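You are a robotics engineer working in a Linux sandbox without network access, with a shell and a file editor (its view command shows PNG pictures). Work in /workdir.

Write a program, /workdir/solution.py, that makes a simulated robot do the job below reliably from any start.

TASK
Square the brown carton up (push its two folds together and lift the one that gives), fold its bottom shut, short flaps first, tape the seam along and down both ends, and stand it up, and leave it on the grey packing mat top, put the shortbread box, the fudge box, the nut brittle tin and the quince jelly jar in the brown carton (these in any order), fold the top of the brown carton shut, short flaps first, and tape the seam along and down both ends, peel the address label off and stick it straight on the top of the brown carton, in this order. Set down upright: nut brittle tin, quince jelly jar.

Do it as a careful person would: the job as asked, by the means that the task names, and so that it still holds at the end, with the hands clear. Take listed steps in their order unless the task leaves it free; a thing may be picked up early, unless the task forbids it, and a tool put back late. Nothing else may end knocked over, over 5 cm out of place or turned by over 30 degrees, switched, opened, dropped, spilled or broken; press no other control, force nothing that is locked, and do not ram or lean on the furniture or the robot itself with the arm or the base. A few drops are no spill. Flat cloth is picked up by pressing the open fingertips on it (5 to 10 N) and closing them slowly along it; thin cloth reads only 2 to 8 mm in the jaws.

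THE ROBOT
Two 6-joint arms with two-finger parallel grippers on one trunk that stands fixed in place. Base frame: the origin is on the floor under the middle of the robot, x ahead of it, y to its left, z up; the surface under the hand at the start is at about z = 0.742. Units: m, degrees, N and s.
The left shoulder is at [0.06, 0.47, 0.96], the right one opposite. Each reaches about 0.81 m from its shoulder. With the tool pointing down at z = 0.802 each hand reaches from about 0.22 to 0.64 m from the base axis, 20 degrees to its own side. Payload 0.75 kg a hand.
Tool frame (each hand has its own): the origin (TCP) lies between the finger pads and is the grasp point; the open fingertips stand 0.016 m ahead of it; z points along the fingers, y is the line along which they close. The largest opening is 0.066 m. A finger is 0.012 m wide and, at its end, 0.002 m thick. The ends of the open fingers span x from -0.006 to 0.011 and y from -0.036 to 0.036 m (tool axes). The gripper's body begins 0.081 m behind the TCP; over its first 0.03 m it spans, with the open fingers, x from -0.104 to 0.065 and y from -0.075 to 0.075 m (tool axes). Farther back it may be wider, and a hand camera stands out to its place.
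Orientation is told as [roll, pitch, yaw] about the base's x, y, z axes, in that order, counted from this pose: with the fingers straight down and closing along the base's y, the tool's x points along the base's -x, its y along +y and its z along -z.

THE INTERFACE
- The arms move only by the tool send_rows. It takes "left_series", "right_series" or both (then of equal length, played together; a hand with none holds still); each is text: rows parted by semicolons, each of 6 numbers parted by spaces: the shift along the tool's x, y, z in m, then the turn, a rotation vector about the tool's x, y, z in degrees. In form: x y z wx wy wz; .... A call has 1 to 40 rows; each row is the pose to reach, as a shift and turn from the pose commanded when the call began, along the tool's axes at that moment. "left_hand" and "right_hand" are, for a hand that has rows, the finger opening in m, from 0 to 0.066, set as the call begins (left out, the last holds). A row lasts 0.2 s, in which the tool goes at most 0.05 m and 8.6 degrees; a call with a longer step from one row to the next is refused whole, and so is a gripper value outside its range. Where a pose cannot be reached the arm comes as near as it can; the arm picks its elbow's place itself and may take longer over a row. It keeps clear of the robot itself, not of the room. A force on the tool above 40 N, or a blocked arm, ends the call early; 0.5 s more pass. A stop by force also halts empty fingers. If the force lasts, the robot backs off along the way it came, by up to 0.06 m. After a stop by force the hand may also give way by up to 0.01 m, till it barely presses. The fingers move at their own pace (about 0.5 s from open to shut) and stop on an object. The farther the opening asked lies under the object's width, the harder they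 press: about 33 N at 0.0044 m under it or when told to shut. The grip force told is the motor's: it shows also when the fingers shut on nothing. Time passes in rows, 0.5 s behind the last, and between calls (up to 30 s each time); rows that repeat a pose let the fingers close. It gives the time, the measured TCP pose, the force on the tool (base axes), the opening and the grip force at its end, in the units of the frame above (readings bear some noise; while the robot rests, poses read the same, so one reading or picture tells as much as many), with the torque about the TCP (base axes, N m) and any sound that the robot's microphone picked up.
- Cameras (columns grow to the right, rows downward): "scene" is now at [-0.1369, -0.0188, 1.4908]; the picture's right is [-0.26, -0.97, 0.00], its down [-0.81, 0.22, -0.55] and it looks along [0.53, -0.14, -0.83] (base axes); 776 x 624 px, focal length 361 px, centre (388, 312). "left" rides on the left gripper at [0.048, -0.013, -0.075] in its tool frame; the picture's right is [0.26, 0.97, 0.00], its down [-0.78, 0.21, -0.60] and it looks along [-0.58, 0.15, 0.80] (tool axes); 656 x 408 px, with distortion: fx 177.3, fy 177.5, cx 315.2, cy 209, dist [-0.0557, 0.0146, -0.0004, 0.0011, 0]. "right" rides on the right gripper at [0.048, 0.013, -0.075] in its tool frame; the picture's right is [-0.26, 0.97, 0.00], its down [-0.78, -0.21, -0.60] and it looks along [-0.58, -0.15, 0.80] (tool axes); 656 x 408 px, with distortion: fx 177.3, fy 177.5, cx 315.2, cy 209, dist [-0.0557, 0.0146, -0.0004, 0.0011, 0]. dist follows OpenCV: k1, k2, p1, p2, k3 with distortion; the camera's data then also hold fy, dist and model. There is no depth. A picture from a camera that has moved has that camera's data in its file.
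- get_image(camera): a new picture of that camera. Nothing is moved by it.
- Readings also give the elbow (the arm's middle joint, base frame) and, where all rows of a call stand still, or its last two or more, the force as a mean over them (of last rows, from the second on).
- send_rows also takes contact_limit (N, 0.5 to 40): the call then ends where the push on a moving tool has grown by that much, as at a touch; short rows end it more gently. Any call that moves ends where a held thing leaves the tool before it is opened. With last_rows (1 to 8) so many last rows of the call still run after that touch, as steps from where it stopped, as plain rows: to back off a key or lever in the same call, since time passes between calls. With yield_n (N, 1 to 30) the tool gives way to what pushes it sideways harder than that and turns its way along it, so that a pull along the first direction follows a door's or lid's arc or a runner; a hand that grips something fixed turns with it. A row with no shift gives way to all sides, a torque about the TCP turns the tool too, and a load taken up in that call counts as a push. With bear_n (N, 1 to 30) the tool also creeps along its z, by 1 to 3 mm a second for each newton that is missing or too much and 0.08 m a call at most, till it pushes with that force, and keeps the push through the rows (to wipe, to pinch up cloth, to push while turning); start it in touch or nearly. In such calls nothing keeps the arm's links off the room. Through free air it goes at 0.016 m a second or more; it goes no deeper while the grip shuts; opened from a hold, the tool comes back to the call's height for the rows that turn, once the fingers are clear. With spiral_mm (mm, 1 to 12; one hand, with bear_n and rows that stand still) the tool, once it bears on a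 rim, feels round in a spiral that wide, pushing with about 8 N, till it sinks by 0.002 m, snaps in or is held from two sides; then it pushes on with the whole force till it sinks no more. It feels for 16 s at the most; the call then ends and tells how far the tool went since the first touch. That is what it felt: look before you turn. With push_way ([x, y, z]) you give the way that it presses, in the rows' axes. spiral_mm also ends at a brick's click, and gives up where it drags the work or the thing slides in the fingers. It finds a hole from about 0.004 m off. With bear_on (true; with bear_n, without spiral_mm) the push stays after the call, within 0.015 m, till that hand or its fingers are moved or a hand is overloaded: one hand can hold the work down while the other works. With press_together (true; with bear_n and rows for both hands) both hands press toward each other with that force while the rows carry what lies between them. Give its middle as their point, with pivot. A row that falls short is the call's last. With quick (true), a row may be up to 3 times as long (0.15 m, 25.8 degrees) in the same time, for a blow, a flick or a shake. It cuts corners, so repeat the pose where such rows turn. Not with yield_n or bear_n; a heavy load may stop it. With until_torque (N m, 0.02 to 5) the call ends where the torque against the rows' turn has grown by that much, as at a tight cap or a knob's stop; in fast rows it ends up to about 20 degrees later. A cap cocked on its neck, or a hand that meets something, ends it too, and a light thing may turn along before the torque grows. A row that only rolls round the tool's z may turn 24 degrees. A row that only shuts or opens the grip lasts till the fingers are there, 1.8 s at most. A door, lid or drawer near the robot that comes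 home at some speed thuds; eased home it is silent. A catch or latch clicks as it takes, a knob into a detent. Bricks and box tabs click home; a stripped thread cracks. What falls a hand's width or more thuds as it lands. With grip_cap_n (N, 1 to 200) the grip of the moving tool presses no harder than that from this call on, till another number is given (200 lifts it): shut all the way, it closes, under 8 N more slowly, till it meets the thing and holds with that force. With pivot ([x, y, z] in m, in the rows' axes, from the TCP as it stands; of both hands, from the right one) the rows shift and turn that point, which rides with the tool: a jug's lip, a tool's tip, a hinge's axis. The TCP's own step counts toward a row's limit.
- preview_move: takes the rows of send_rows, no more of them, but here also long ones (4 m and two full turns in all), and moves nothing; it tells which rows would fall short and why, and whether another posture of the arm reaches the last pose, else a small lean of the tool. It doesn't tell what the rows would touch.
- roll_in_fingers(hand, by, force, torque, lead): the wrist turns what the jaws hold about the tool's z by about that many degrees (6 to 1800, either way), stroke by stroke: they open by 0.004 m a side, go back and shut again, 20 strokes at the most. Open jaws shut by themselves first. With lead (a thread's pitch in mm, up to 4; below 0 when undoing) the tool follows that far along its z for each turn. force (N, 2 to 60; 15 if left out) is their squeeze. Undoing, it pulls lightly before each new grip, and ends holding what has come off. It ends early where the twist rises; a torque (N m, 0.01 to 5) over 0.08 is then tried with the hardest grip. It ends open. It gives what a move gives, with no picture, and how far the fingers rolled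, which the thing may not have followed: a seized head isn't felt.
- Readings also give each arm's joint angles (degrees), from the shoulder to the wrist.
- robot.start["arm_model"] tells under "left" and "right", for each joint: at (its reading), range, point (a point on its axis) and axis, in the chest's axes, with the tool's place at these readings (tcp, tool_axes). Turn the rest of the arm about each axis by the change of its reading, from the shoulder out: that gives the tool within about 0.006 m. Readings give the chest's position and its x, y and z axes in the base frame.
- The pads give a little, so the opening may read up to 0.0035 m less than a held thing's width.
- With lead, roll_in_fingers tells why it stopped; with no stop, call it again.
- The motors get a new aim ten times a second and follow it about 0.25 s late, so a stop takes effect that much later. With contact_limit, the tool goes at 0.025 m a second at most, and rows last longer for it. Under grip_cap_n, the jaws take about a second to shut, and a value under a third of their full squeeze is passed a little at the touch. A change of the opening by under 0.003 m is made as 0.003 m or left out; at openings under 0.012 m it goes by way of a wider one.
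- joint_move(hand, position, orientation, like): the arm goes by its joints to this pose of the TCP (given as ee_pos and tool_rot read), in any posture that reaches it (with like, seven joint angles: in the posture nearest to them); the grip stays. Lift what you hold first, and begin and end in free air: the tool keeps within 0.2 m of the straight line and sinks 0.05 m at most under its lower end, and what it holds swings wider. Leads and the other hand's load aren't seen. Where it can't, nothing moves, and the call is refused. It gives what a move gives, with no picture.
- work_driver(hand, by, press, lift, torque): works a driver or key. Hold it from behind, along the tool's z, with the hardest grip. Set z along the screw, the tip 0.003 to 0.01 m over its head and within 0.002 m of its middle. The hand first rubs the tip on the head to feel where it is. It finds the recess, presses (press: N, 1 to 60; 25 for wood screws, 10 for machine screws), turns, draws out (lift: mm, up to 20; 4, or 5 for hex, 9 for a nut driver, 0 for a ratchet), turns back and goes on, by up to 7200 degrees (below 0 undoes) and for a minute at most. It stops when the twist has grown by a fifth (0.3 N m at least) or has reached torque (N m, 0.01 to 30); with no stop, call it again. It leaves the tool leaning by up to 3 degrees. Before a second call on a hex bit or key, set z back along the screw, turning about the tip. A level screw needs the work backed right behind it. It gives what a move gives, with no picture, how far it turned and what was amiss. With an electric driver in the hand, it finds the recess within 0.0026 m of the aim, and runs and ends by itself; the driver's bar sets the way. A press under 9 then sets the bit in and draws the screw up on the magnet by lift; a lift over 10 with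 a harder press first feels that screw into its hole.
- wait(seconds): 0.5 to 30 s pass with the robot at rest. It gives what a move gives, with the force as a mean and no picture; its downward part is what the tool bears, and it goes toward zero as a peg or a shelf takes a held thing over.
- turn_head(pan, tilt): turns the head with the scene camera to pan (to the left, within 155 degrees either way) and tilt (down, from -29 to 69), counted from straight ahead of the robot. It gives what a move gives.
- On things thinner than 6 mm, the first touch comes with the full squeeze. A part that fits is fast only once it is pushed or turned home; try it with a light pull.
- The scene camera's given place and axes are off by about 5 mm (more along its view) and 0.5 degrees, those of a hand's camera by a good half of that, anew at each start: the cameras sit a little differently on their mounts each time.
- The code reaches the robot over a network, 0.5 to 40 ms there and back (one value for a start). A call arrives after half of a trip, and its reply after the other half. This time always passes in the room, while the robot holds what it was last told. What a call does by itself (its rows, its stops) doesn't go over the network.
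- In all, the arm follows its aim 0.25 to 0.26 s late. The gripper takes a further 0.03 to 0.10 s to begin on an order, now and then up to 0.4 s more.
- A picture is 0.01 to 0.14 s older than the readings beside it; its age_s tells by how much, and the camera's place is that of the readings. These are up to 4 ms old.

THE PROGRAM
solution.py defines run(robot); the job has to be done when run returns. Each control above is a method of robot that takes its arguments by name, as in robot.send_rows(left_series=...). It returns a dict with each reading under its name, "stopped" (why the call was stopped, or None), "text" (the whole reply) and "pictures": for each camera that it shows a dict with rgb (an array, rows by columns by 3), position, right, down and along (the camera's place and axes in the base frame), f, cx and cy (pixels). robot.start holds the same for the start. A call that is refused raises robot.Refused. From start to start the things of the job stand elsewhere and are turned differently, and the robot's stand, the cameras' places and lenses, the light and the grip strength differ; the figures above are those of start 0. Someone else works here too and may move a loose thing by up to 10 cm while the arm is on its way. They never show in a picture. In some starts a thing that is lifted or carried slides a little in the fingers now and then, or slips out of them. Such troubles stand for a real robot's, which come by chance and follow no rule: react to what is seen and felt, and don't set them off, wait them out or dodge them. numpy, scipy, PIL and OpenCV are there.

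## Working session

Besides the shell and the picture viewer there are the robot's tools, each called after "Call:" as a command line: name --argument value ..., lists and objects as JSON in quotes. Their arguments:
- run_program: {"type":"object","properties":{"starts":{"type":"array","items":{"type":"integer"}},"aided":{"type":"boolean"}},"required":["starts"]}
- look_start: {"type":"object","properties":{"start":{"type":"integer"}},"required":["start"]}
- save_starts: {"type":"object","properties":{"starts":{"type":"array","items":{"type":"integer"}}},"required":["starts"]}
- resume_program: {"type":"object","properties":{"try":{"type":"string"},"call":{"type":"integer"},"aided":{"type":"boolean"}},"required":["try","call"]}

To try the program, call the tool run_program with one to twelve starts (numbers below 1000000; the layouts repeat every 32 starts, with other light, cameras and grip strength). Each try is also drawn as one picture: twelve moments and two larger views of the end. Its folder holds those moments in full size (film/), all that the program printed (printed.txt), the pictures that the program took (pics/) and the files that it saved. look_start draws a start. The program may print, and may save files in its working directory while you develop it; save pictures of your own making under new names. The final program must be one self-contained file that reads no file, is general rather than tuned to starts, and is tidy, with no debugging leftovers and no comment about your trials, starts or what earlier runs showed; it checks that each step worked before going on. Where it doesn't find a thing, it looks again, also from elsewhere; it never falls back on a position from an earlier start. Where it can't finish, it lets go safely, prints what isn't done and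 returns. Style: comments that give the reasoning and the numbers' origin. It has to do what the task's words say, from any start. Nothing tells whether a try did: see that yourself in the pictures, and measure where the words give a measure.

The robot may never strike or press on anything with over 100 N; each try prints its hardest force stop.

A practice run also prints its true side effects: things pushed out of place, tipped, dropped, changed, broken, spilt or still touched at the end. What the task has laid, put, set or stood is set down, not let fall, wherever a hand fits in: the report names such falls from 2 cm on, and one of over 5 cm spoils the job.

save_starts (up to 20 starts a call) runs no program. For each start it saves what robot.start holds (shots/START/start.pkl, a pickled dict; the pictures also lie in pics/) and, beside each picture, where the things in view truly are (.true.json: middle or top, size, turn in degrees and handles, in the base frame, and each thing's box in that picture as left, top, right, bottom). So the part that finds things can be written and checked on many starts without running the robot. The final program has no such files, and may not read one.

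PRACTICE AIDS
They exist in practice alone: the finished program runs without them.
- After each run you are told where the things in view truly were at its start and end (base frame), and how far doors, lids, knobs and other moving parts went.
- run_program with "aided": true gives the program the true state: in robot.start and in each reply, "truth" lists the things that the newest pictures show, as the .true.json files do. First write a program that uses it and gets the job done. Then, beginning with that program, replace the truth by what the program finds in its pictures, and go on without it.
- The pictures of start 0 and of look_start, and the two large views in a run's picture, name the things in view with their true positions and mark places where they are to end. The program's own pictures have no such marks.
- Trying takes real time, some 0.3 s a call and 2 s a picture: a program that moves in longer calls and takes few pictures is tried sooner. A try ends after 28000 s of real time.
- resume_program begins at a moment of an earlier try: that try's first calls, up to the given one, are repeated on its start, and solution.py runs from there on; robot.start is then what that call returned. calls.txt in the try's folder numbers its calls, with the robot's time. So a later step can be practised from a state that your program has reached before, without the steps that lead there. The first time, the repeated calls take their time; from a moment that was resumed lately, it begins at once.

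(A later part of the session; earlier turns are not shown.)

View /workdir/tmp/m.png

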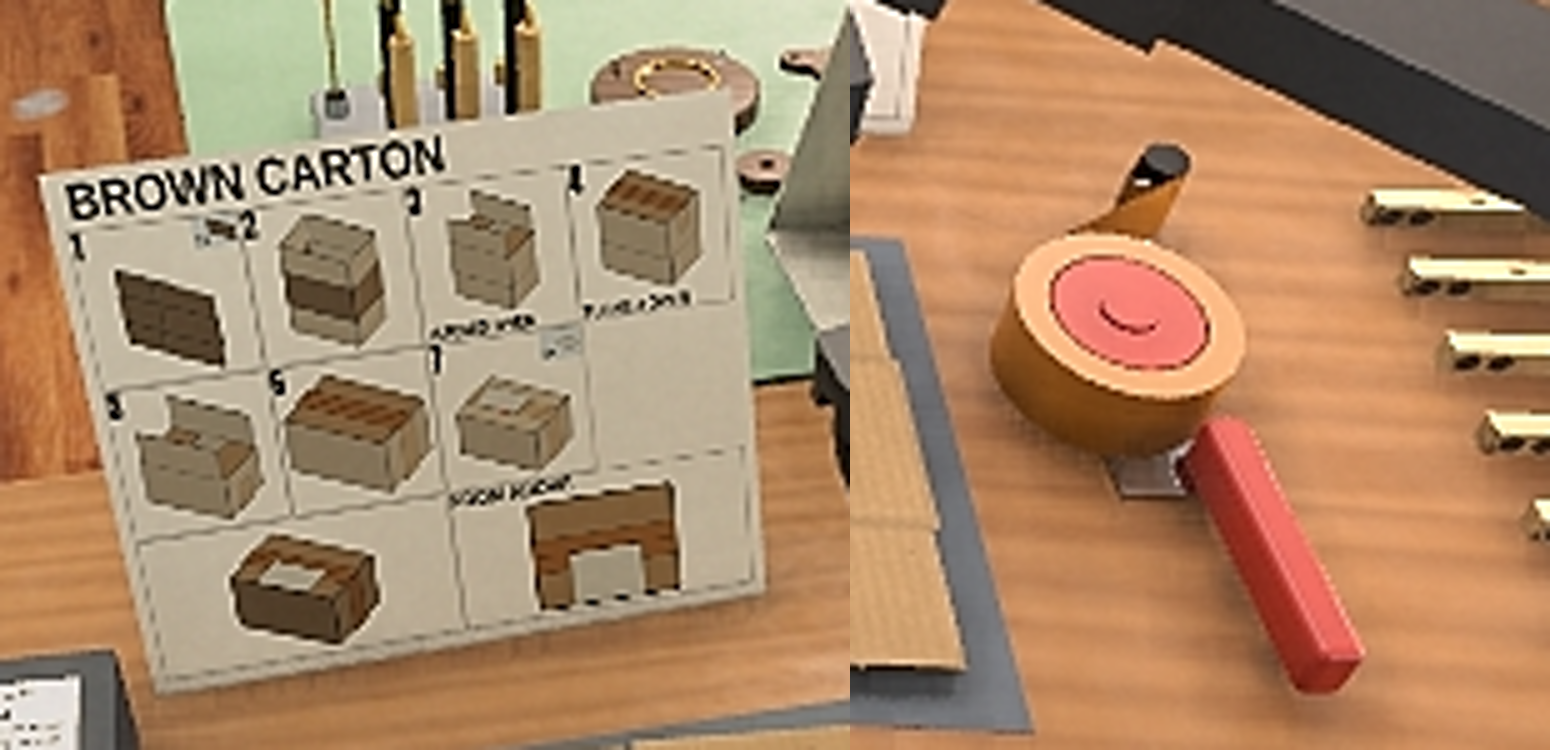

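```bash
mkdir -p /workdir/dev; cd /workdir; cat > dev/lib0.py <<'E'
import math, time
import numpy as np, cv2
from scipy.spatial.transform import Rotation as Rot, Slerp
np.set_printoptions(precision=4, suppress=True, linewidth=160)
A = lambda *v: np.array(v, float)
DOWN = np.diag([-1.0, 1.0, -1.0])
def unit(v):
    v = np.asarray(v, float); return v / np.linalg.norm(v)
def rot(axis, deg): return Rot.from_rotvec(unit(axis) * math.radians(deg)).as_matrix()
def from_rpy(r): return Rot.from_euler('xyz', r, degrees=True).as_matrix() @ DOWN
def to_rpy(R): return Rot.from_matrix(R @ DOWN).as_euler('xyz', degrees=True)
def frame(z, x=None, y=None):
    z = unit(z)
    if x is not None:
        x = unit(np.asarray(x, float) - z * np.dot(x, z)); y = np.cross(z, x)
    else:
        y = unit(np.asarray(y, float) - z * np.dot(y, z)); x = np.cross(y, z)
    return np.column_stack([x, y, z])
def angle(Ra, Rb): return math.degrees(np.linalg.norm(Rot.from_matrix(Ra.T @ Rb).as_rotvec()))
class Bot:
    def __init__(s, robot):
        s.r = robot; s.last = robot.start
        s.cmd = {h: s.pose(h) for h in ('left', 'right')}
    def pose(s, h):
        return np.array(s.last[h + '_ee_pos']), from_rpy(s.last[h + '_tool_rot'])
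    def path(s, h, poses, step=0.04, turn=8.0, n=None):
        out = []; p0, R0 = s.cmd[h]
        for p, R in poses:
            p = p0 if p is None else np.asarray(p, float); R = R0 if R is None else R
            k = n or max(1, math.ceil(max(np.linalg.norm(p - p0) / step, angle(R0, R) / turn)))
            w = Rot.from_matrix(R0.T @ R).as_rotvec()
            out += [(p0 + (p - p0) * i / k, R0 @ Rot.from_rotvec(w * i / k).as_matrix()) for i in range(1, k + 1)]
            p0, R0 = p, R
        return out
    def text(s, h, rows):
        p0, R0 = s.cmd[h]
        return '; '.join(' '.join('%.5f' % v for v in np.r_[R0.T @ (p - p0), Rot.from_matrix(R0.T @ R).as_rotvec(degrees=True)]) for p, R in rows)
    def send(s, rows, grip={}, **kw):
        n = max(len(v) for v in rows.values())
        rows = {h: v + [v[-1]] * (n - len(v)) for h, v in rows.items()}
        for i in range(0, n, 40):
            a = dict(kw)
            for h, v in rows.items():
                a[h + '_series'] = s.text(h, v[i:i + 40])
                if h in grip and grip[h] is not None: a[h + '_hand'] = grip[h]
            s.last = s.r.send_rows(**a)
            for h, v in rows.items():
                s.cmd[h] = v[i:i + 40][-1]
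            if s.last['stopped']:
                print('STOP', s.last['text'][:400])
                for h in rows: s.cmd[h] = s.pose(h)
                return False
        return True
    def move(s, h, *poses, grip=None, step=0.04, turn=8.0, **kw):
        return s.send({h: s.path(h, poses, step, turn)}, {h: grip}, **kw)
    def pic(s, cam):
        s.last = s.r.get_image(camera=cam); return s.last['pictures'][cam]
E
cat > dev/e1.py <<'E'
def run(robot):
    b = Bot(robot)
    print([m for m in dir(robot) if not m.startswith('_')])
    b.move('right', ([0.42, -0.5, 0.98], from_rpy([0, 0, 0])))
    print(b.last['text']); print(b.last.keys()); print(b.cmd['right'][0])
    b.pic('right'); print(b.last['text'], b.last.keys())
    b.move('right', ([0.55, -0.52, 0.87], from_rpy([0, 0, 0]))); b.pic('right'); print(b.pose('right')[0]-b.cmd['right'][0], b.last['right_tool_rot'])
    b.move('right', ([0.62, -0.46, 0.85], from_rpy([0, -30, -30]))); b.pic('right'); print(b.pose('right')[0]-b.cmd['right'][0], b.last['right_tool_rot'])
    b.move('right', ([0.62, -0.46, 0.85], from_rpy([0, 0, -80]))); b.pic('right'); print(b.pose('right')[0]-b.cmd['right'][0], b.last['right_tool_rot'])
    b.move('right', ([0.62, -0.52, 0.86], from_rpy([0, 0, 0])),([0.60, -0.58, 0.85], from_rpy([0, 0, 80]))); b.pic('right'); print(b.pose('right')[0]-b.cmd['right'][0], b.last['right_tool_rot'])
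    b.move('right', ([0.5, -0.3, 1.0], from_rpy([0, 0, 0])), ([0.62, -0.2, 0.92], from_rpy([0, -30, 0]))); b.pic('right')
    b.move('right', ([0.4, -0.45, 1.05], from_rpy([0, 0, 0])))
    b.move('left', ([0.45, 0.3, 1.0], from_rpy([0, 0, 0])), ([0.55, 0.15, 0.87], from_rpy([0, -20, 0]))); b.pic('left')
    print(robot.preview_move(left_series='0 0 0 0 0 0; -0.3 0 0 0 0 0')['text'])
    print(b.last['text'])
    b.pic('scene')
E
cat dev/lib0.py dev/e1.py > solution.py
```

```text
(no output)
```

Call:
run_program --starts '[1]' --aided true

```text
start 1: the program crashed; ended at 3 s after 4 calls; force stops 0; side effects: none; picture: runs/003_start1/film.png
truly, at the start (base frame, m): grey packing mat top top [0.51, -0.21, 0.741], turned -90.0 degrees; shortbread box middle [0.509, 0.157, 0.76], turned -5.0 degrees; brown carton inside top [0.471, -0.161, 0.82], turned -96.0 degrees; fudge box middle [0.42, 0.076, 0.758], turned -5.0 degrees; nut brittle tin middle [0.52, 0.049, 0.771], turned -85.0 degrees; quince jelly jar middle [0.325, -0.032, 0.769], turned 73.0 degrees; address label middle [0.64, 0.149, 0.815], turned -93.0 degrees; brown carton back wall middle [0.5, -0.315, 0.752], turned to 178.0 degrees (shut 90.0, open 0.0); brown carton back bottom flap middle [0.411, -0.306, 0.752], turned to 0.0 degrees (shut 90.0, open 0.0); brown carton back top flap middle [0.588, -0.324, 0.752], turned to 0.0 degrees (shut 90.0, open 0.0); brown carton front bottom flap middle [0.427, -0.157, 0.743], turned to 0.0 degrees (shut 90.0, open 0.0); brown carton left wall middle [0.518, -0.131, 0.75], turned to 2.0 degrees (shut 90.0, open 0.0); brown carton left bottom flap middle [0.434, -0.122, 0.75], turned to 0.0 degrees (shut 90.0, open 0.0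); brown carton left top flap middle [0.603, -0.14, 0.75], turned to 0.0 degrees (shut 90.0, open 0.0); red tape gun middle [0.567, -0.555, 0.769], turned 15.0 degrees
truly, at the end (base frame, m): grey packing mat top top [0.51, -0.21, 0.741], turned -90.0 degrees; shortbread box middle [0.509, 0.157, 0.76], turned -5.0 degrees; brown carton inside top [0.471, -0.161, 0.82], turned -96.0 degrees; fudge box middle [0.42, 0.076, 0.758], turned -5.0 degrees; nut brittle tin middle [0.52, 0.049, 0.771], turned -85.0 degrees; quince jelly jar middle [0.325, -0.032, 0.769], turned 73.0 degrees; address label middle [0.64, 0.149, 0.815], turned -93.0 degrees; red tape gun middle [0.567, -0.555, 0.769], turned 15.0 degrees; brown carton right top flap middle [0.58, -0.359, 0.746], turned to -0.0 degrees (shut 90.0, open 0.0); brown carton right wall middle [0.496, -0.35, 0.746], turned to 2.0 degrees (shut 90.0, open 0.0); brown carton back top flap middle [0.588, -0.324, 0.752], turned to 0.0 degrees (shut 90.0, open 0.0); brown carton back wall middle [0.5, -0.315, 0.752], turned to 178.0 degrees (shut 90.0, open 0.0); red dot key middle [0.537, -0.805, 0.749], turned 0.0 degrees; green dot key middle [0.589, -0.805, 0.749], turned 0.0 degrees; brown carton back bottom flap middle [0.411, -0.306, 0.752], turned to 0.0 degrees (shut 90.0, open 0.0); pink dot key middle [0.475, -0.805, 0.749], turned 0.0 degrees
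truly, parts that move: brown carton back wall turns from 90 (shut) to 0 (open) degrees: 178 at the start, 178 to 178 on the way, 178 at the end; brown carton back bottom flap turns from 90 (shut) to 0 (open) degrees: 0 at the start, 0 to 0 on the way, 0 at the end; brown carton back top flap turns from 90 (shut) to 0 (open) degrees: 0 at the start, 0 to 0 on the way, 0 at the end; brown carton front bottom flap turns from 90 (shut) to 0 (open) degrees: 0 at the start, 0 to 0 on the way, 0 at the end; brown carton left wall turns from 90 (shut) to 0 (open) degrees: 2 at the start, 2 to 2 on the way, 2 at the end; brown carton left bottom flap turns from 90 (shut) to 0 (open) degrees: 0 at the start, 0 to 0 on the way, 0 at the end; brown carton left top flap turns from 90 (shut) to 0 (open) degrees: 0 at the start, 0 to 0 on the way, 0 at the end; brown carton right bottom flap turns from 90 (shut) to 0 (open) degrees: -0 at the start, -0 to -0 on the way, -0 at the end
['Refused', 'start']
time_s: 1.6
left_ee_pos: [0.354, 0.6792, 0.987]
left_tool_rot: [-1.1, 1.5, 0.1]
left_wrist_force: [-0.7, -1.0, -1.8]
left_torque: [0.12, -0.14, -0.01]
left_opening: 0.0659
left_finger_force: 0.0
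left_joint angles: [-35.4, 3.1, 0.0, 100.4, 0.0, 78.4, -35.3]
left_elbow: [0.122, 0.5141, 1.256]
right_ee_pos: [0.4217, -0.4997, 0.9764]
right_tool_rot: [0.4, 0.6, -0.2]
right_wrist_force: [5.1, -0.8, 1.1]
right_torque: [-0.04, 0.14, 0.04]
right_opening: 0.0659
right_finger_force: 0.0
right_joint angles: [-4.9, 3.1, 0.0, 102.4, 0.4, 75.2, -4.8]
right_elbow: [0.135, -0.4771, 1.2559]
right joints allow a turn about the tool's z of: [180.0, -170.0]
chest position: [0.0001, -0.0002, 0.96]
chest axes: [[1.0, 0.0, 0.0], [0.0, 1.0, 0.0], [0.0, 0.0, 1.0]]
head pan, tilt: [-11.7, 55.0]
dict_keys(['stopped', 'text', 'time_s', 'left_ee_pos', 'left_tool_rot', 'left_wrist_force', 'left_torque', 'left_opening', 'left_finger_force', 'left_joint angles', 'left_elbow', 'right_ee_pos', 'right_tool_rot', 'right_wrist_force', 'right_torque', 'right_opening', 'right_finger_force', 'right_joint angles', 'right_elbow', "right joints allow a turn about the tool's z of", 'chest position', 'chest axes', 'head pan, tilt', 'truth', 'pictures'])
[ 0.42 -0.5   0.98]
taken dict_keys(['stopped', 'text', 'taken', 'truth', 'pictures'])
Traceback (most recent call last):
  File "solution.py", line 64, in run
    b.move('right', ([0.55, -0.52, 0.87], from_rpy([0, 0, 0]))); b.pic('right'); print(b.pose('right')[0]-b.cmd['right'][0], b.last['right_tool_rot'])
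                                                                                       ~~~~~~^^^^^^^^^
  File "solution.py", line 25, in pose
    return np.array(s.last[h + '_ee_pos']), from_rpy(s.last[h + '_tool_rot'])
                    ~~~~~~^^^^^^^^^^^^^^^
KeyError: 'right_ee_pos'
```

```bash
cd /workdir; sed -i "s/s.last = s.r.get_image(camera=cam); return s.last\['pictures'\]\[cam\]/s.shot = s.r.get_image(camera=cam); return s.shot['pictures'][cam]/" dev/lib0.py; sed -i "s/; print(b.last\['text'\], b.last.keys())//; s/    print(b.last\['text'\]); print(b.last.keys()); print(b.cmd\['right'\]\[0\])/    print(b.last['pictures'].keys())/" dev/e1.py; cat dev/lib0.py dev/e1.py > solution.py; ls -R runs/003_start1; cat runs/003_start1/calls.txt
```

```text
runs/003_start1:
calls.txt
film
film.png
pics
printed.txt
solution.py

runs/003_start1/film:
00_0s.png
01_0s.png
02_0s.png
03_0s.png
04_0s.png
05_0s.png
06_3s.png
07_3s.png
08_3s.png
09_3s.png
10_3s.png
11_3s.png

runs/003_start1/pics:
000_left.json
000_left.png
000_right.json
000_right.png
000_scene.json
000_scene.png
002_right.json
002_right.png
004_right.json
004_right.png
1 1.6 s send_rows
2 1.6 s get_image
3 3.1 s send_rows
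4 3.1 s get_image
```

Call:
run_program --starts '[1]'

```text
start 1: the program ran to its end; ended at 22 s after 17 calls; force stops 0; side effects: none; picture: runs/004_start1/film.png
truly, at the start (base frame, m): grey packing mat top top [0.51, -0.21, 0.741], turned -90.0 degrees; shortbread box middle [0.509, 0.157, 0.76], turned -5.0 degrees; brown carton inside top [0.471, -0.161, 0.82], turned -96.0 degrees; fudge box middle [0.42, 0.076, 0.758], turned -5.0 degrees; nut brittle tin middle [0.52, 0.049, 0.771], turned -85.0 degrees; quince jelly jar middle [0.325, -0.032, 0.769], turned 73.0 degrees; address label middle [0.64, 0.149, 0.815], turned -93.0 degrees; brown carton back wall middle [0.5, -0.315, 0.752], turned to 178.0 degrees (shut 90.0, open 0.0); brown carton back bottom flap middle [0.411, -0.306, 0.752], turned to 0.0 degrees (shut 90.0, open 0.0); brown carton back top flap middle [0.588, -0.324, 0.752], turned to 0.0 degrees (shut 90.0, open 0.0); brown carton front bottom flap middle [0.427, -0.157, 0.743], turned to 0.0 degrees (shut 90.0, open 0.0); brown carton left wall middle [0.518, -0.131, 0.75], turned to 2.0 degrees (shut 90.0, open 0.0); brown carton left bottom flap middle [0.434, -0.122, 0.75], turned to 0.0 degrees (shut 90.0, open 0.0); brown carton left top flap middle [0.603, -0.14, 0.75], turned to 0.0 degrees (shut 90.0, open 0.0); red tape gun middle [0.567, -0.555, 0.769], turned 15.0 degrees
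truly, at the end (base frame, m): brown carton middle [0.515, -0.166, 0.743], turned -96.0 degrees; grey packing mat top top [0.51, -0.21, 0.741], turned -90.0 degrees; shortbread box middle [0.509, 0.157, 0.76], turned -5.0 degrees; brown carton inside top [0.471, -0.161, 0.82], turned -96.0 degrees; fudge box middle [0.42, 0.076, 0.758], turned -5.0 degrees; nut brittle tin middle [0.52, 0.049, 0.771], turned -85.0 degrees; quince jelly jar middle [0.325, -0.032, 0.769], turned 73.0 degrees; address label middle [0.64, 0.149, 0.815], turned -93.0 degrees; label feeder middle [0.665, 0.147, 0.777], turned -93.0 degrees; brown carton left wall middle [0.518, -0.131, 0.75], turned to 2.0 degrees (shut 90.0, open 0.0); brown carton left bottom flap middle [0.434, -0.122, 0.75], turned to 0.0 degrees (shut 90.0, open 0.0); brown carton left top flap middle [0.603, -0.14, 0.75], turned to 0.0 degrees (shut 90.0, open 0.0); brown carton back bottom flap middle [0.411, -0.306, 0.752], turned to 0.0 degrees (shut 90.0, open 0.0); brown carton back wall middle [0.5, -0.315, 0.752], turned to 178.0 degrees (shut 90.0, open 0.0); red tape gun middle [0.567, -0.555, 0.769], turned 15.0 degrees; brown carton front bottom flap middle [0.427, -0.157, 0.743], turned to 0.0 degrees (shut 90.0, open 0.0)
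truly, parts that move: brown carton back wall turns from 90 (shut) to 0 (open) degrees: 178 at the start, 178 to 178 on the way, 178 at the end; brown carton back bottom flap turns from 90 (shut) to 0 (open) degrees: 0 at the start, 0 to 0 on the way, 0 at the end; brown carton back top flap turns from 90 (shut) to 0 (open) degrees: 0 at the start, 0 to 0 on the way, 0 at the end; brown carton front bottom flap turns from 90 (shut) to 0 (open) degrees: 0 at the start, 0 to 0 on the way, 0 at the end; brown carton left wall turns from 90 (shut) to 0 (open) degrees: 2 at the start, 2 to 2 on the way, 2 at the end; brown carton left bottom flap turns from 90 (shut) to 0 (open) degrees: 0 at the start, 0 to 0 on the way, 0 at the end; brown carton left top flap turns from 90 (shut) to 0 (open) degrees: 0 at the start, 0 to 0 on the way, 0 at the end; brown carton right bottom flap turns from 90 (shut) to 0 (open) degrees: -0 at the start, -0 to -0 on the way, -0 at the end
['Refused', 'start']
dict_keys([])
[-0.0018  0.0025  0.0019] [0.5, 0.1, 0.0]
[-0.0003  0.0024  0.0025] [0.4, -29.8, -30.5]
[0.0002 0.0015 0.0016] [0.1, 0.1, -79.5]
[-0.0013  0.004  -0.0134] [1.7, -0.6, 79.8]
left hand would fall short: row 2 (row 2: joint 2 at its end (1 is at the shoulder); short by 0.218 m and 0.0 degrees; no clear posture reaches the last pose from here)
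time_s: 21.6
left_ee_pos: [0.5465, 0.156, 0.8632]
left_tool_rot: [1.2, -19.4, -0.6]
left_wrist_force: [-6.1, 5.1, 0.6]
left_torque: [0.08, 0.13, 0.01]
left_opening: 0.0659
left_finger_force: 0.0
left_joint angles: [37.1, 41.2, 0.0, 67.3, -14.8, 57.3, 43.2]
left_elbow: [0.253, 0.324, 1.1468]
right_ee_pos: [0.4026, -0.4498, 1.0477]
right_tool_rot: [0.3, 0.0, 0.1]
right_wrist_force: [3.9, 0.7, -0.1]
right_torque: [-0.02, -0.15, -0.02]
right_opening: 0.0659
right_finger_force: 0.0
right_joint angles: [3.2, -3.0, 0.0, 96.0, 0.3, 87.1, 3.0]
right_elbow: [0.104, -0.468, 1.2631]
left joints allow a turn about the tool's z of: [210.0, -130.0]
chest position: [0.0001, -0.0002, 0.96]
chest axes: [[1.0, 0.0, 0.0], [0.0, 1.0, 0.0], [0.0, 0.0, 1.0]]
head pan, tilt: [-11.7, 55.0]
```

```bash
cd /workdir; ls runs/004_start1/pics/*.png; cat > tmp/tile.py <<'E'
import sys,cv2,numpy as np
# usage: tile.py cols scale files...
cols=int(sys.argv[1]); sc=float(sys.argv[2]); ims=[]
for f in sys.argv[3:]:
    crop=None
    if '@' in f: f,c=f.split('@'); crop=list(map(int,c.split(',')))
    im=cv2.imread(f)
    if crop: im=im[crop[1]:crop[3],crop[0]:crop[2]]
    im=cv2.resize(im,None,fx=sc,fy=sc,interpolation=cv2.INTER_CUBIC if sc>1 else cv2.INTER_AREA)
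    cv2.putText(im,f.split('/')[-1][:-4],(3,14),0,0.5,(0,255,255),1); ims.append(im)
H=max(i.shape[0] for i in ims); W=max(i.shape[1] for i in ims)
ims=[cv2.copyMakeBorder(i,0,H-i.shape[0],0,W-i.shape[1],0) for i in ims]
while len(ims)%cols: ims.append(np.zeros_like(ims[0]))
cv2.imwrite('/workdir/tmp/m.png',np.vstack([np.hstack(ims[i:i+cols]) for i in range(0,len(ims),cols)]))
E
P=runs/004_start1/pics; python3 tmp/tile.py 2 1.2 $P/004_right.png $P/006_right.png $P/008_right.png $P/010_right.png $P/012_right.png $P/015_left.png
```

```text
runs/004_start1/pics/000_left.png
runs/004_start1/pics/000_right.png
runs/004_start1/pics/000_scene.png
runs/004_start1/pics/002_right.png
runs/004_start1/pics/004_right.png
runs/004_start1/pics/006_right.png
runs/004_start1/pics/009_right.png
runs/004_start1/pics/011_right.png
runs/004_start1/pics/014_right.png
runs/004_start1/pics/018_left.png
runs/004_start1/pics/020_scene.png[ WARN:0@0.033] global loadsave.cpp:275 findDecoder imread_('runs/004_start1/pics/008_right.png'): can't open/read file: check file path/integrity
Traceback (most recent call last):
  File "/workdir/tmp/tile.py", line 9, in <module>
    im=cv2.resize(im,None,fx=sc,fy=sc,interpolation=cv2.INTER_CUBIC if sc>1 else cv2.INTER_AREA)
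cv2.error: OpenCV(4.12.0) /io/opencv/modules/imgproc/src/resize.cpp:4208: error: (-215:Assertion failed) !ssize.empty() in function 'resize'
```

View /workdir/tmp/m.png

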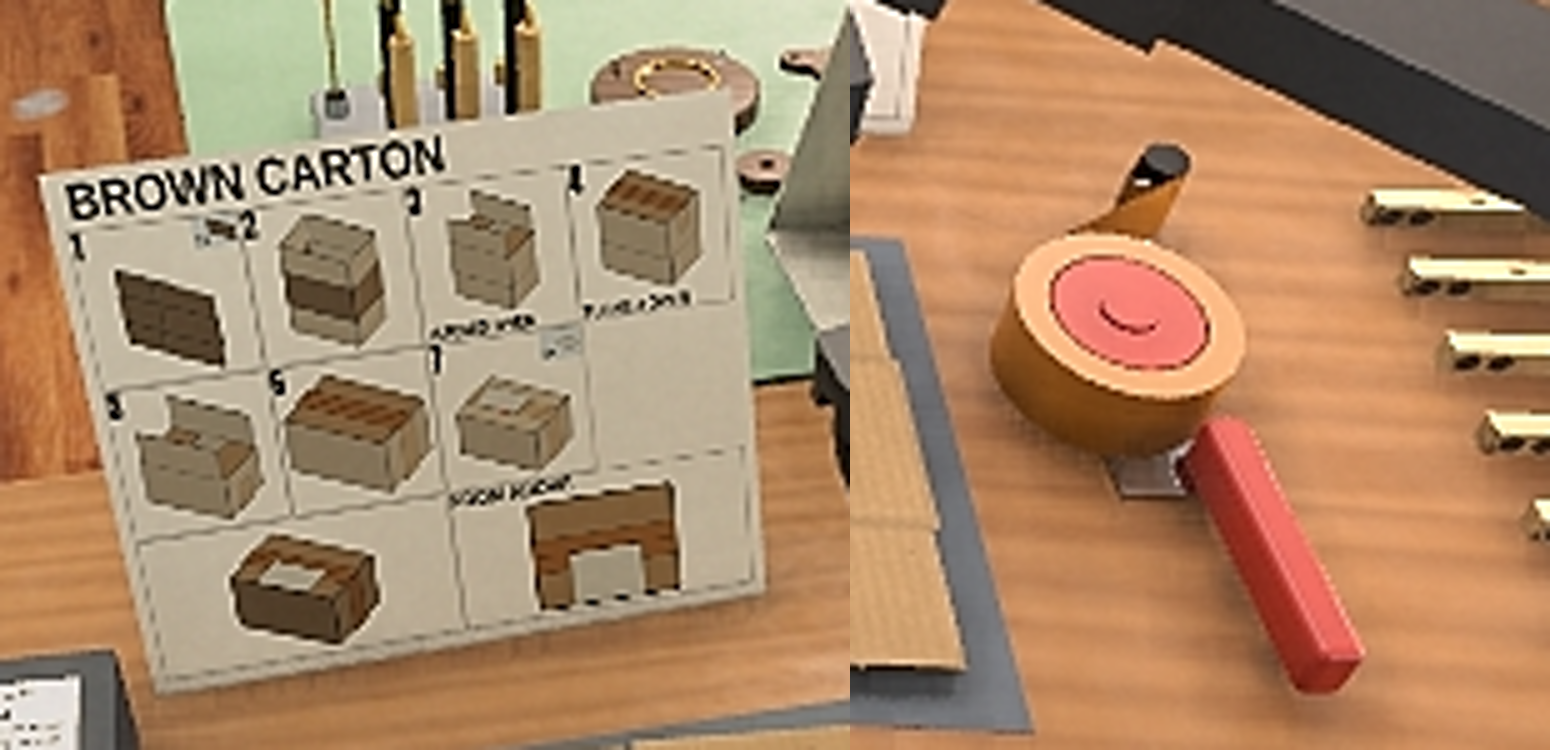

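```bash
cd /workdir; P=runs/004_start1/pics; python3 tmp/tile.py 2 1.2 $P/004_right.png $P/006_right.png $P/009_right.png $P/011_right.png $P/014_right.png $P/018_left.png
```

```text
(no output)
```

View /workdir/tmp/m.png

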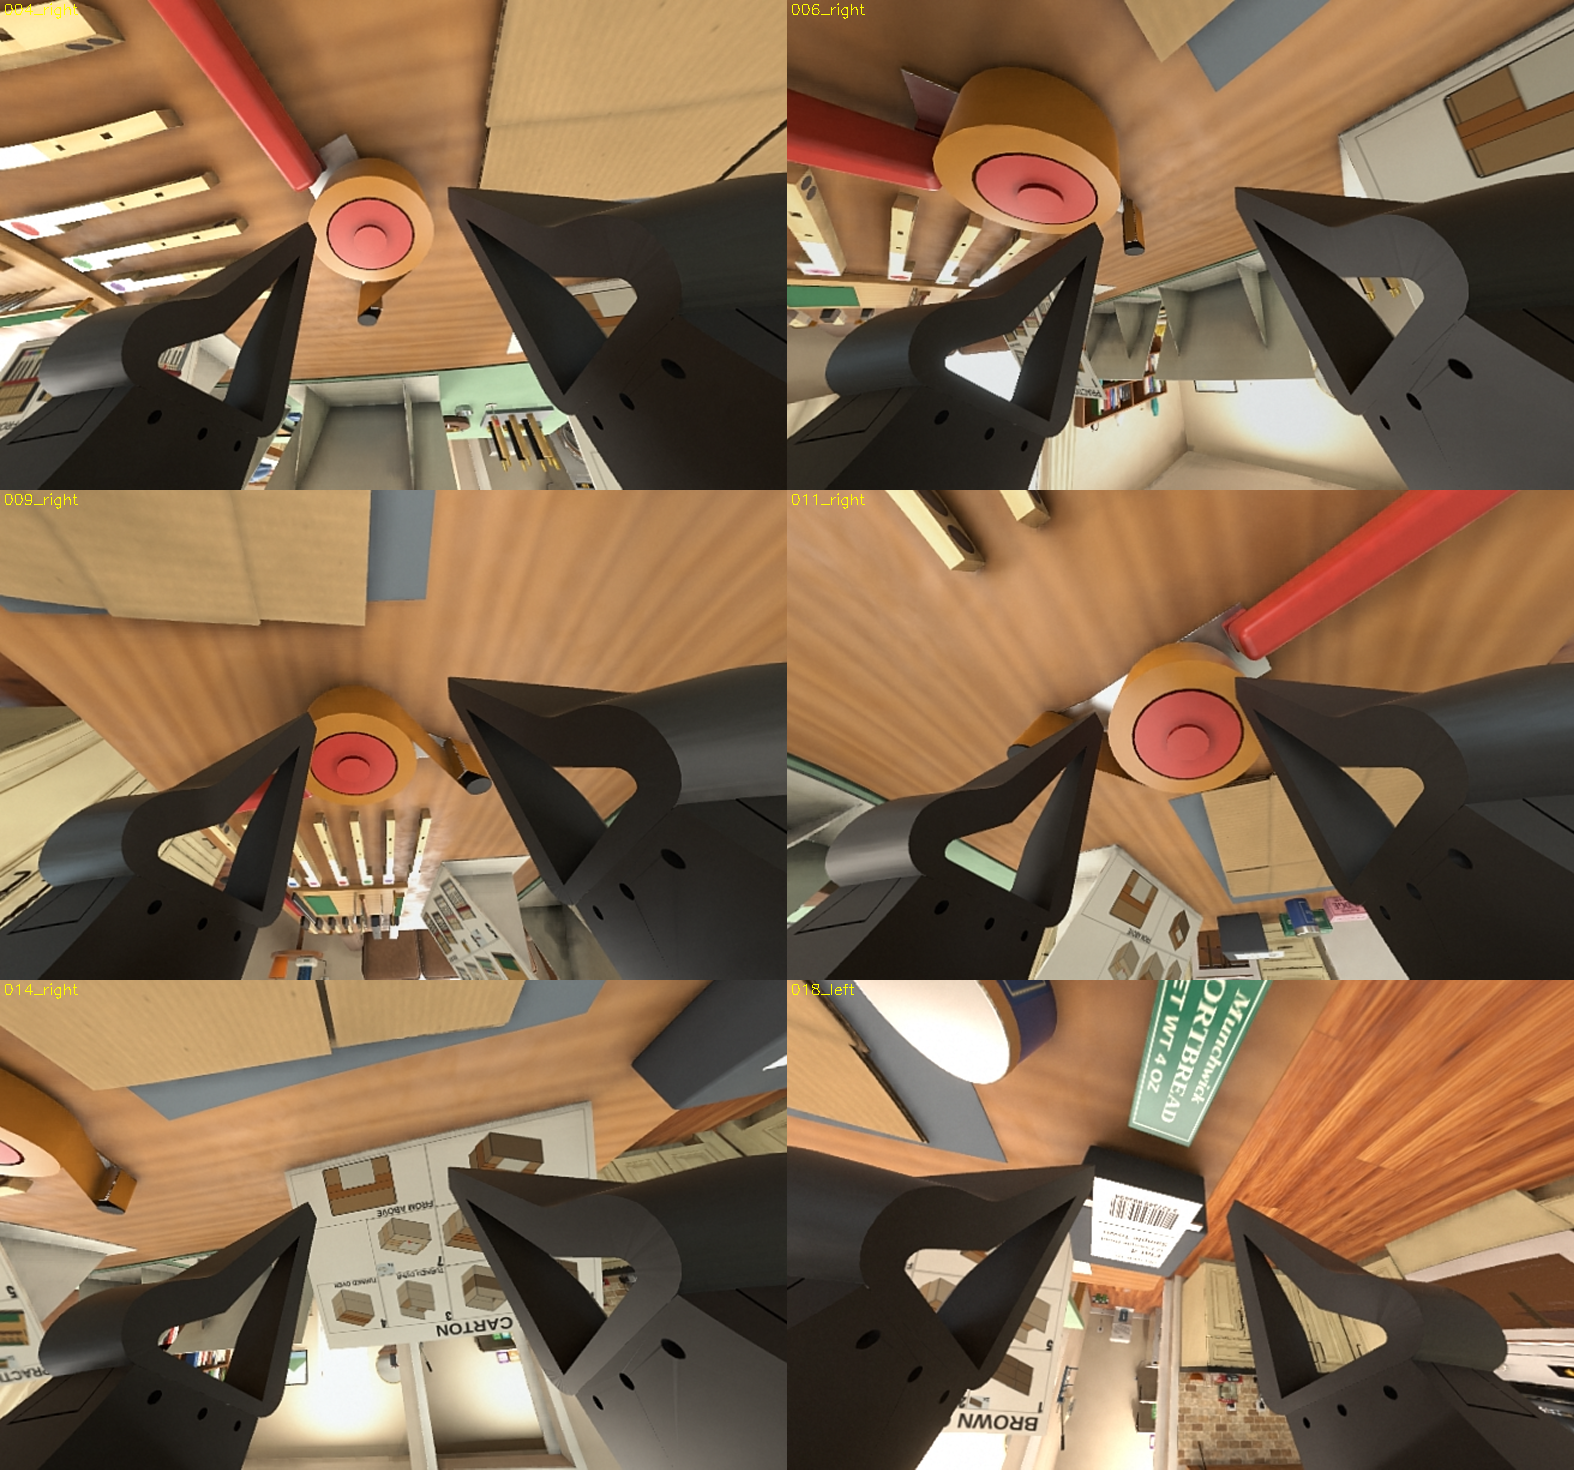

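```bash
cd /workdir; P=runs/004_start1/pics; python3 tmp/tile.py 3 4 $P/004_right.png@240,160,370,290 $P/006_right.png@220,120,350,250 $P/009_right.png@300,150,430,280 $P/011_right.png@170,130,300,260 $P/014_right.png@10,90,140,220 $P/014_right.png@230,120,360,250
```

```text
(no output)
```

View /workdir/tmp/m.png

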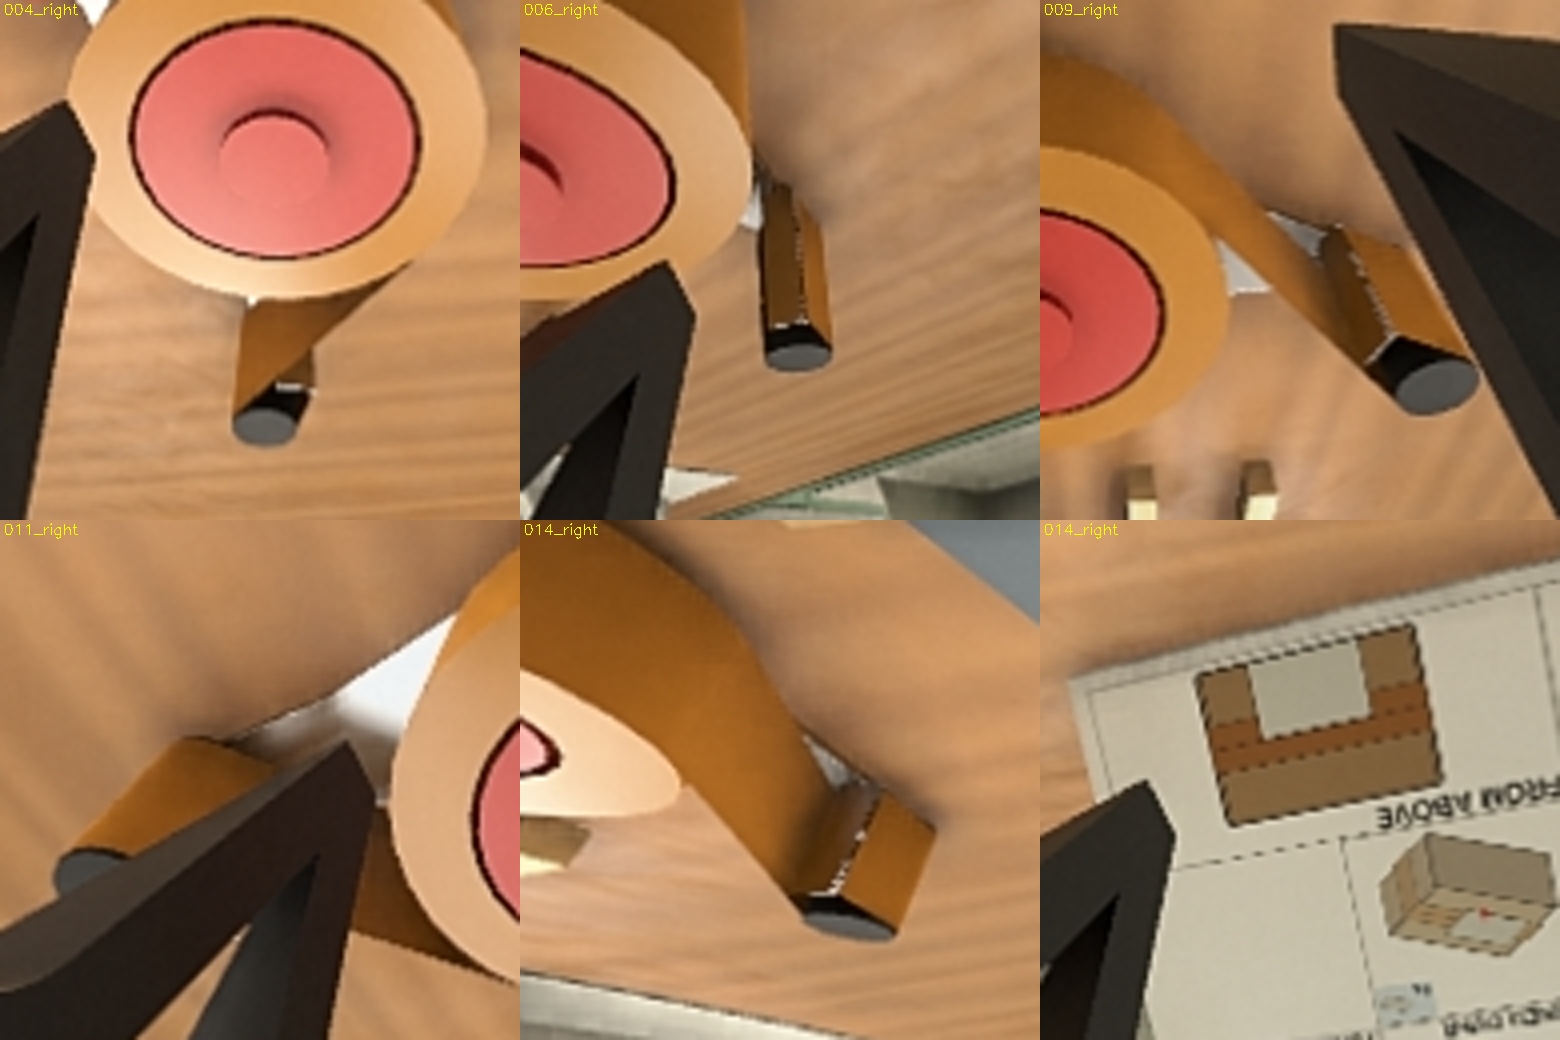

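```bash
cd /workdir; cat > dev/e2.py <<'E'
def run(robot):
    b = Bot(robot); t0=time.time()
    robot.turn_head(pan=0, tilt=35)
    Rr = frame([0, 1, 0], x=[-1, 0, 0]); Rl = frame([0, -1, 0], x=[0, 0, -1])
    b.send({'right': b.path('right', [([0.3, -0.2, 1.1], None), ([0.25, -0.03, 1.2], Rr)]), 'left': b.path('left', [([0.3, 0.25, 1.1], None), ([0.25, 0.05, 1.2], Rl)])})
    print(time.time()-t0, b.last['time_s'])
    print(b.last['text'])
    b.pic('scene'); print(time.time()-t0)
    b.pic('left'); b.pic('right'); print(time.time()-t0)
    b.send({'right': b.path('right', [(None,None)],n=4), 'left': b.path('left', [(None,None)],n=4)}, {'left':0,'right':0})
    b.pic('scene');  b.pic('right'); print(time.time()-t0)
E
cat dev/lib0.py dev/e2.py > solution.py; python3 -c "
import cv2
print(cv2.imread('runs/004_start1/film.png').shape, cv2.imread('runs/004_start1/film/'+sorted(__import__('os').listdir('runs/004_start1/film'))[3]).shape)"
```

```text
(1000, 1280, 3) (400, 640, 3)
```

Call:
run_program --starts '[14]'

```text
start 14: the program ran to its end; ended at 8 s after 8 calls; force stops 0; side effects: none; picture: runs/005_start14/film.png
truly, at the start (base frame, m): brown carton middle [0.41, 0.015, 0.743], turned -90.0 degrees; grey packing mat top top [0.41, -0.06, 0.741], turned -90.0 degrees; shortbread box middle [0.325, 0.3, 0.76], turned -2.0 degrees; brown carton inside top [0.365, 0.015, 0.82], turned -90.0 degrees; fudge box middle [0.285, 0.201, 0.758], turned 89.0 degrees; nut brittle tin middle [0.405, 0.205, 0.771], turned -90.0 degrees; quince jelly jar middle [0.435, 0.3, 0.769], turned -90.0 degrees; address label middle [0.53, 0.25, 0.815], turned -90.0 degrees; brown carton front bottom flap middle [0.321, 0.015, 0.743],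 turned to 0.0 degrees (shut 90.0, open 0.0); brown carton back bottom flap middle [0.321, -0.135, 0.752], turned to 0.0 degrees (shut 90.0, open 0.0); brown carton left bottom flap middle [0.325, 0.05, 0.75], turned to 0.0 degrees (shut 90.0, open 0.0); brown carton back wall middle [0.41, -0.135, 0.752], turned to 178.0 degrees (shut 90.0, open 0.0); brown carton left wall middle [0.41, 0.05, 0.75], turned to 2.0 degrees (shut 90.0, open 0.0); brown carton front top flap middle [0.499, 0.015, 0.743], turned to 0.0 degrees (shut 90.0, open 0.0); brown carton left top flap middle [0.495, 0.05, 0.75], turned to 0.0 degrees (shut 90.0, open 0.0); brown carton back top flap middle [0.499, -0.135, 0.752], turned to 0.0 degrees (shut 90.0, open 0.0)
truly, at the end (base frame, m): grey packing mat top top [0.41, -0.06, 0.741], turned -90.0 degrees; shortbread box middle [0.325, 0.3, 0.76], turned -2.0 degrees; brown carton inside top [0.365, 0.015, 0.82], turned -90.0 degrees; fudge box middle [0.285, 0.201, 0.758], turned 89.0 degrees; nut brittle tin middle [0.405, 0.205, 0.771], turned -90.0 degrees; quince jelly jar middle [0.435, 0.3, 0.769], turned -90.0 degrees; address label middle [0.53, 0.25, 0.815], turned -90.0 degrees
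truly, parts that move: brown carton front bottom flap turns from 90 (shut) to 0 (open) degrees: 0 at the start, 0 to 0 on the way, 0 at the end; brown carton back bottom flap turns from 90 (shut) to 0 (open) degrees: 0 at the start, 0 to 0 on the way, 0 at the end; brown carton left bottom flap turns from 90 (shut) to 0 (open) degrees: 0 at the start, 0 to 0 on the way, 0 at the end; brown carton back wall turns from 90 (shut) to 0 (open) degrees: 178 at the start, 178 to 178 on the way, 178 at the end; brown carton left wall turns from 90 (shut) to 0 (open) degrees: 2 at the start, 2 to 2 on the way, 2 at the end; brown carton front top flap turns from 90 (shut) to 0 (open) degrees: 0 at the start, 0 to 0 on the way, 0 at the end; brown carton left top flap turns from 90 (shut) to 0 (open) degrees: 0 at the start, 0 to 0 on the way, 0 at the end; brown carton back top flap turns from 90 (shut) to 0 (open) degrees: 0 at the start, 0 to 0 on the way, 0 at the end
6.375473260879517 6.0
time_s: 6.0
left_ee_pos: [0.2471, 0.0511, 1.1942]
left_tool_rot: [17.3, -88.9, -107.3]
left_wrist_force: [-3.7, 2.5, -1.2]
left_torque: [0.09, -0.05, 0.12]
left_opening: 0.066
left_finger_force: 0.0
left_joint angles: [49.5, -12.0, 0.0, 115.1, 103.3, 41.9, -108.9]
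left_elbow: [0.0568, 0.473, 1.266]
right_ee_pos: [0.2478, -0.0332, 1.2074]
right_tool_rot: [90.6, -0.3, 0.1]
right_wrist_force: [-0.3, 0.0, 1.6]
right_torque: [-0.06, -0.06, 0.02]
right_opening: 0.066
right_finger_force: 0.1
right_joint angles: [51.6, -9.6, 0.0, 111.2, 105.0, 40.1, -19.2]
right_elbow: [0.066, -0.463, 1.2661]
left joints allow a turn about the tool's z of: [60.0, -280.0]
right joints allow a turn about the tool's z of: [190.0, -150.0]
chest position: [0.0, -0.0, 0.9599]
chest axes: [[1.0, 0.0, 0.0], [0.0, 1.0, 0.0], [0.0, 0.0, 1.0]]
head pan, tilt: [0.0, 35.0]
9.510354280471802
13.559586524963379
18.42562484741211
```

```bash
cd /workdir; P=runs/005_start14/pics; ls $P/*.png; python3 tmp/tile.py 2 1.2 $P/003_scene.png@60,100,716,508 $P/004_left.png $P/005_right.png $P/007_scene.png@60,100,716,508
```

```text
runs/005_start14/pics/000_left.png
runs/005_start14/pics/000_right.png
runs/005_start14/pics/000_scene.png
runs/005_start14/pics/004_scene.png
runs/005_start14/pics/005_left.png
runs/005_start14/pics/006_right.png
runs/005_start14/pics/008_scene.png
runs/005_start14/pics/009_right.png[ WARN:0@0.010] global loadsave.cpp:275 findDecoder imread_('runs/005_start14/pics/003_scene.png'): can't open/read file: check file path/integrity
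Traceback (most recent call last):
  File "/workdir/tmp/tile.py", line 8, in <module>
    if crop: im=im[crop[1]:crop[3],crop[0]:crop[2]]
                ~~^^^^^^^^^^^^^^^^^^^^^^^^^^^^^^^^^
TypeError: 'NoneType' object is not subscriptable
```

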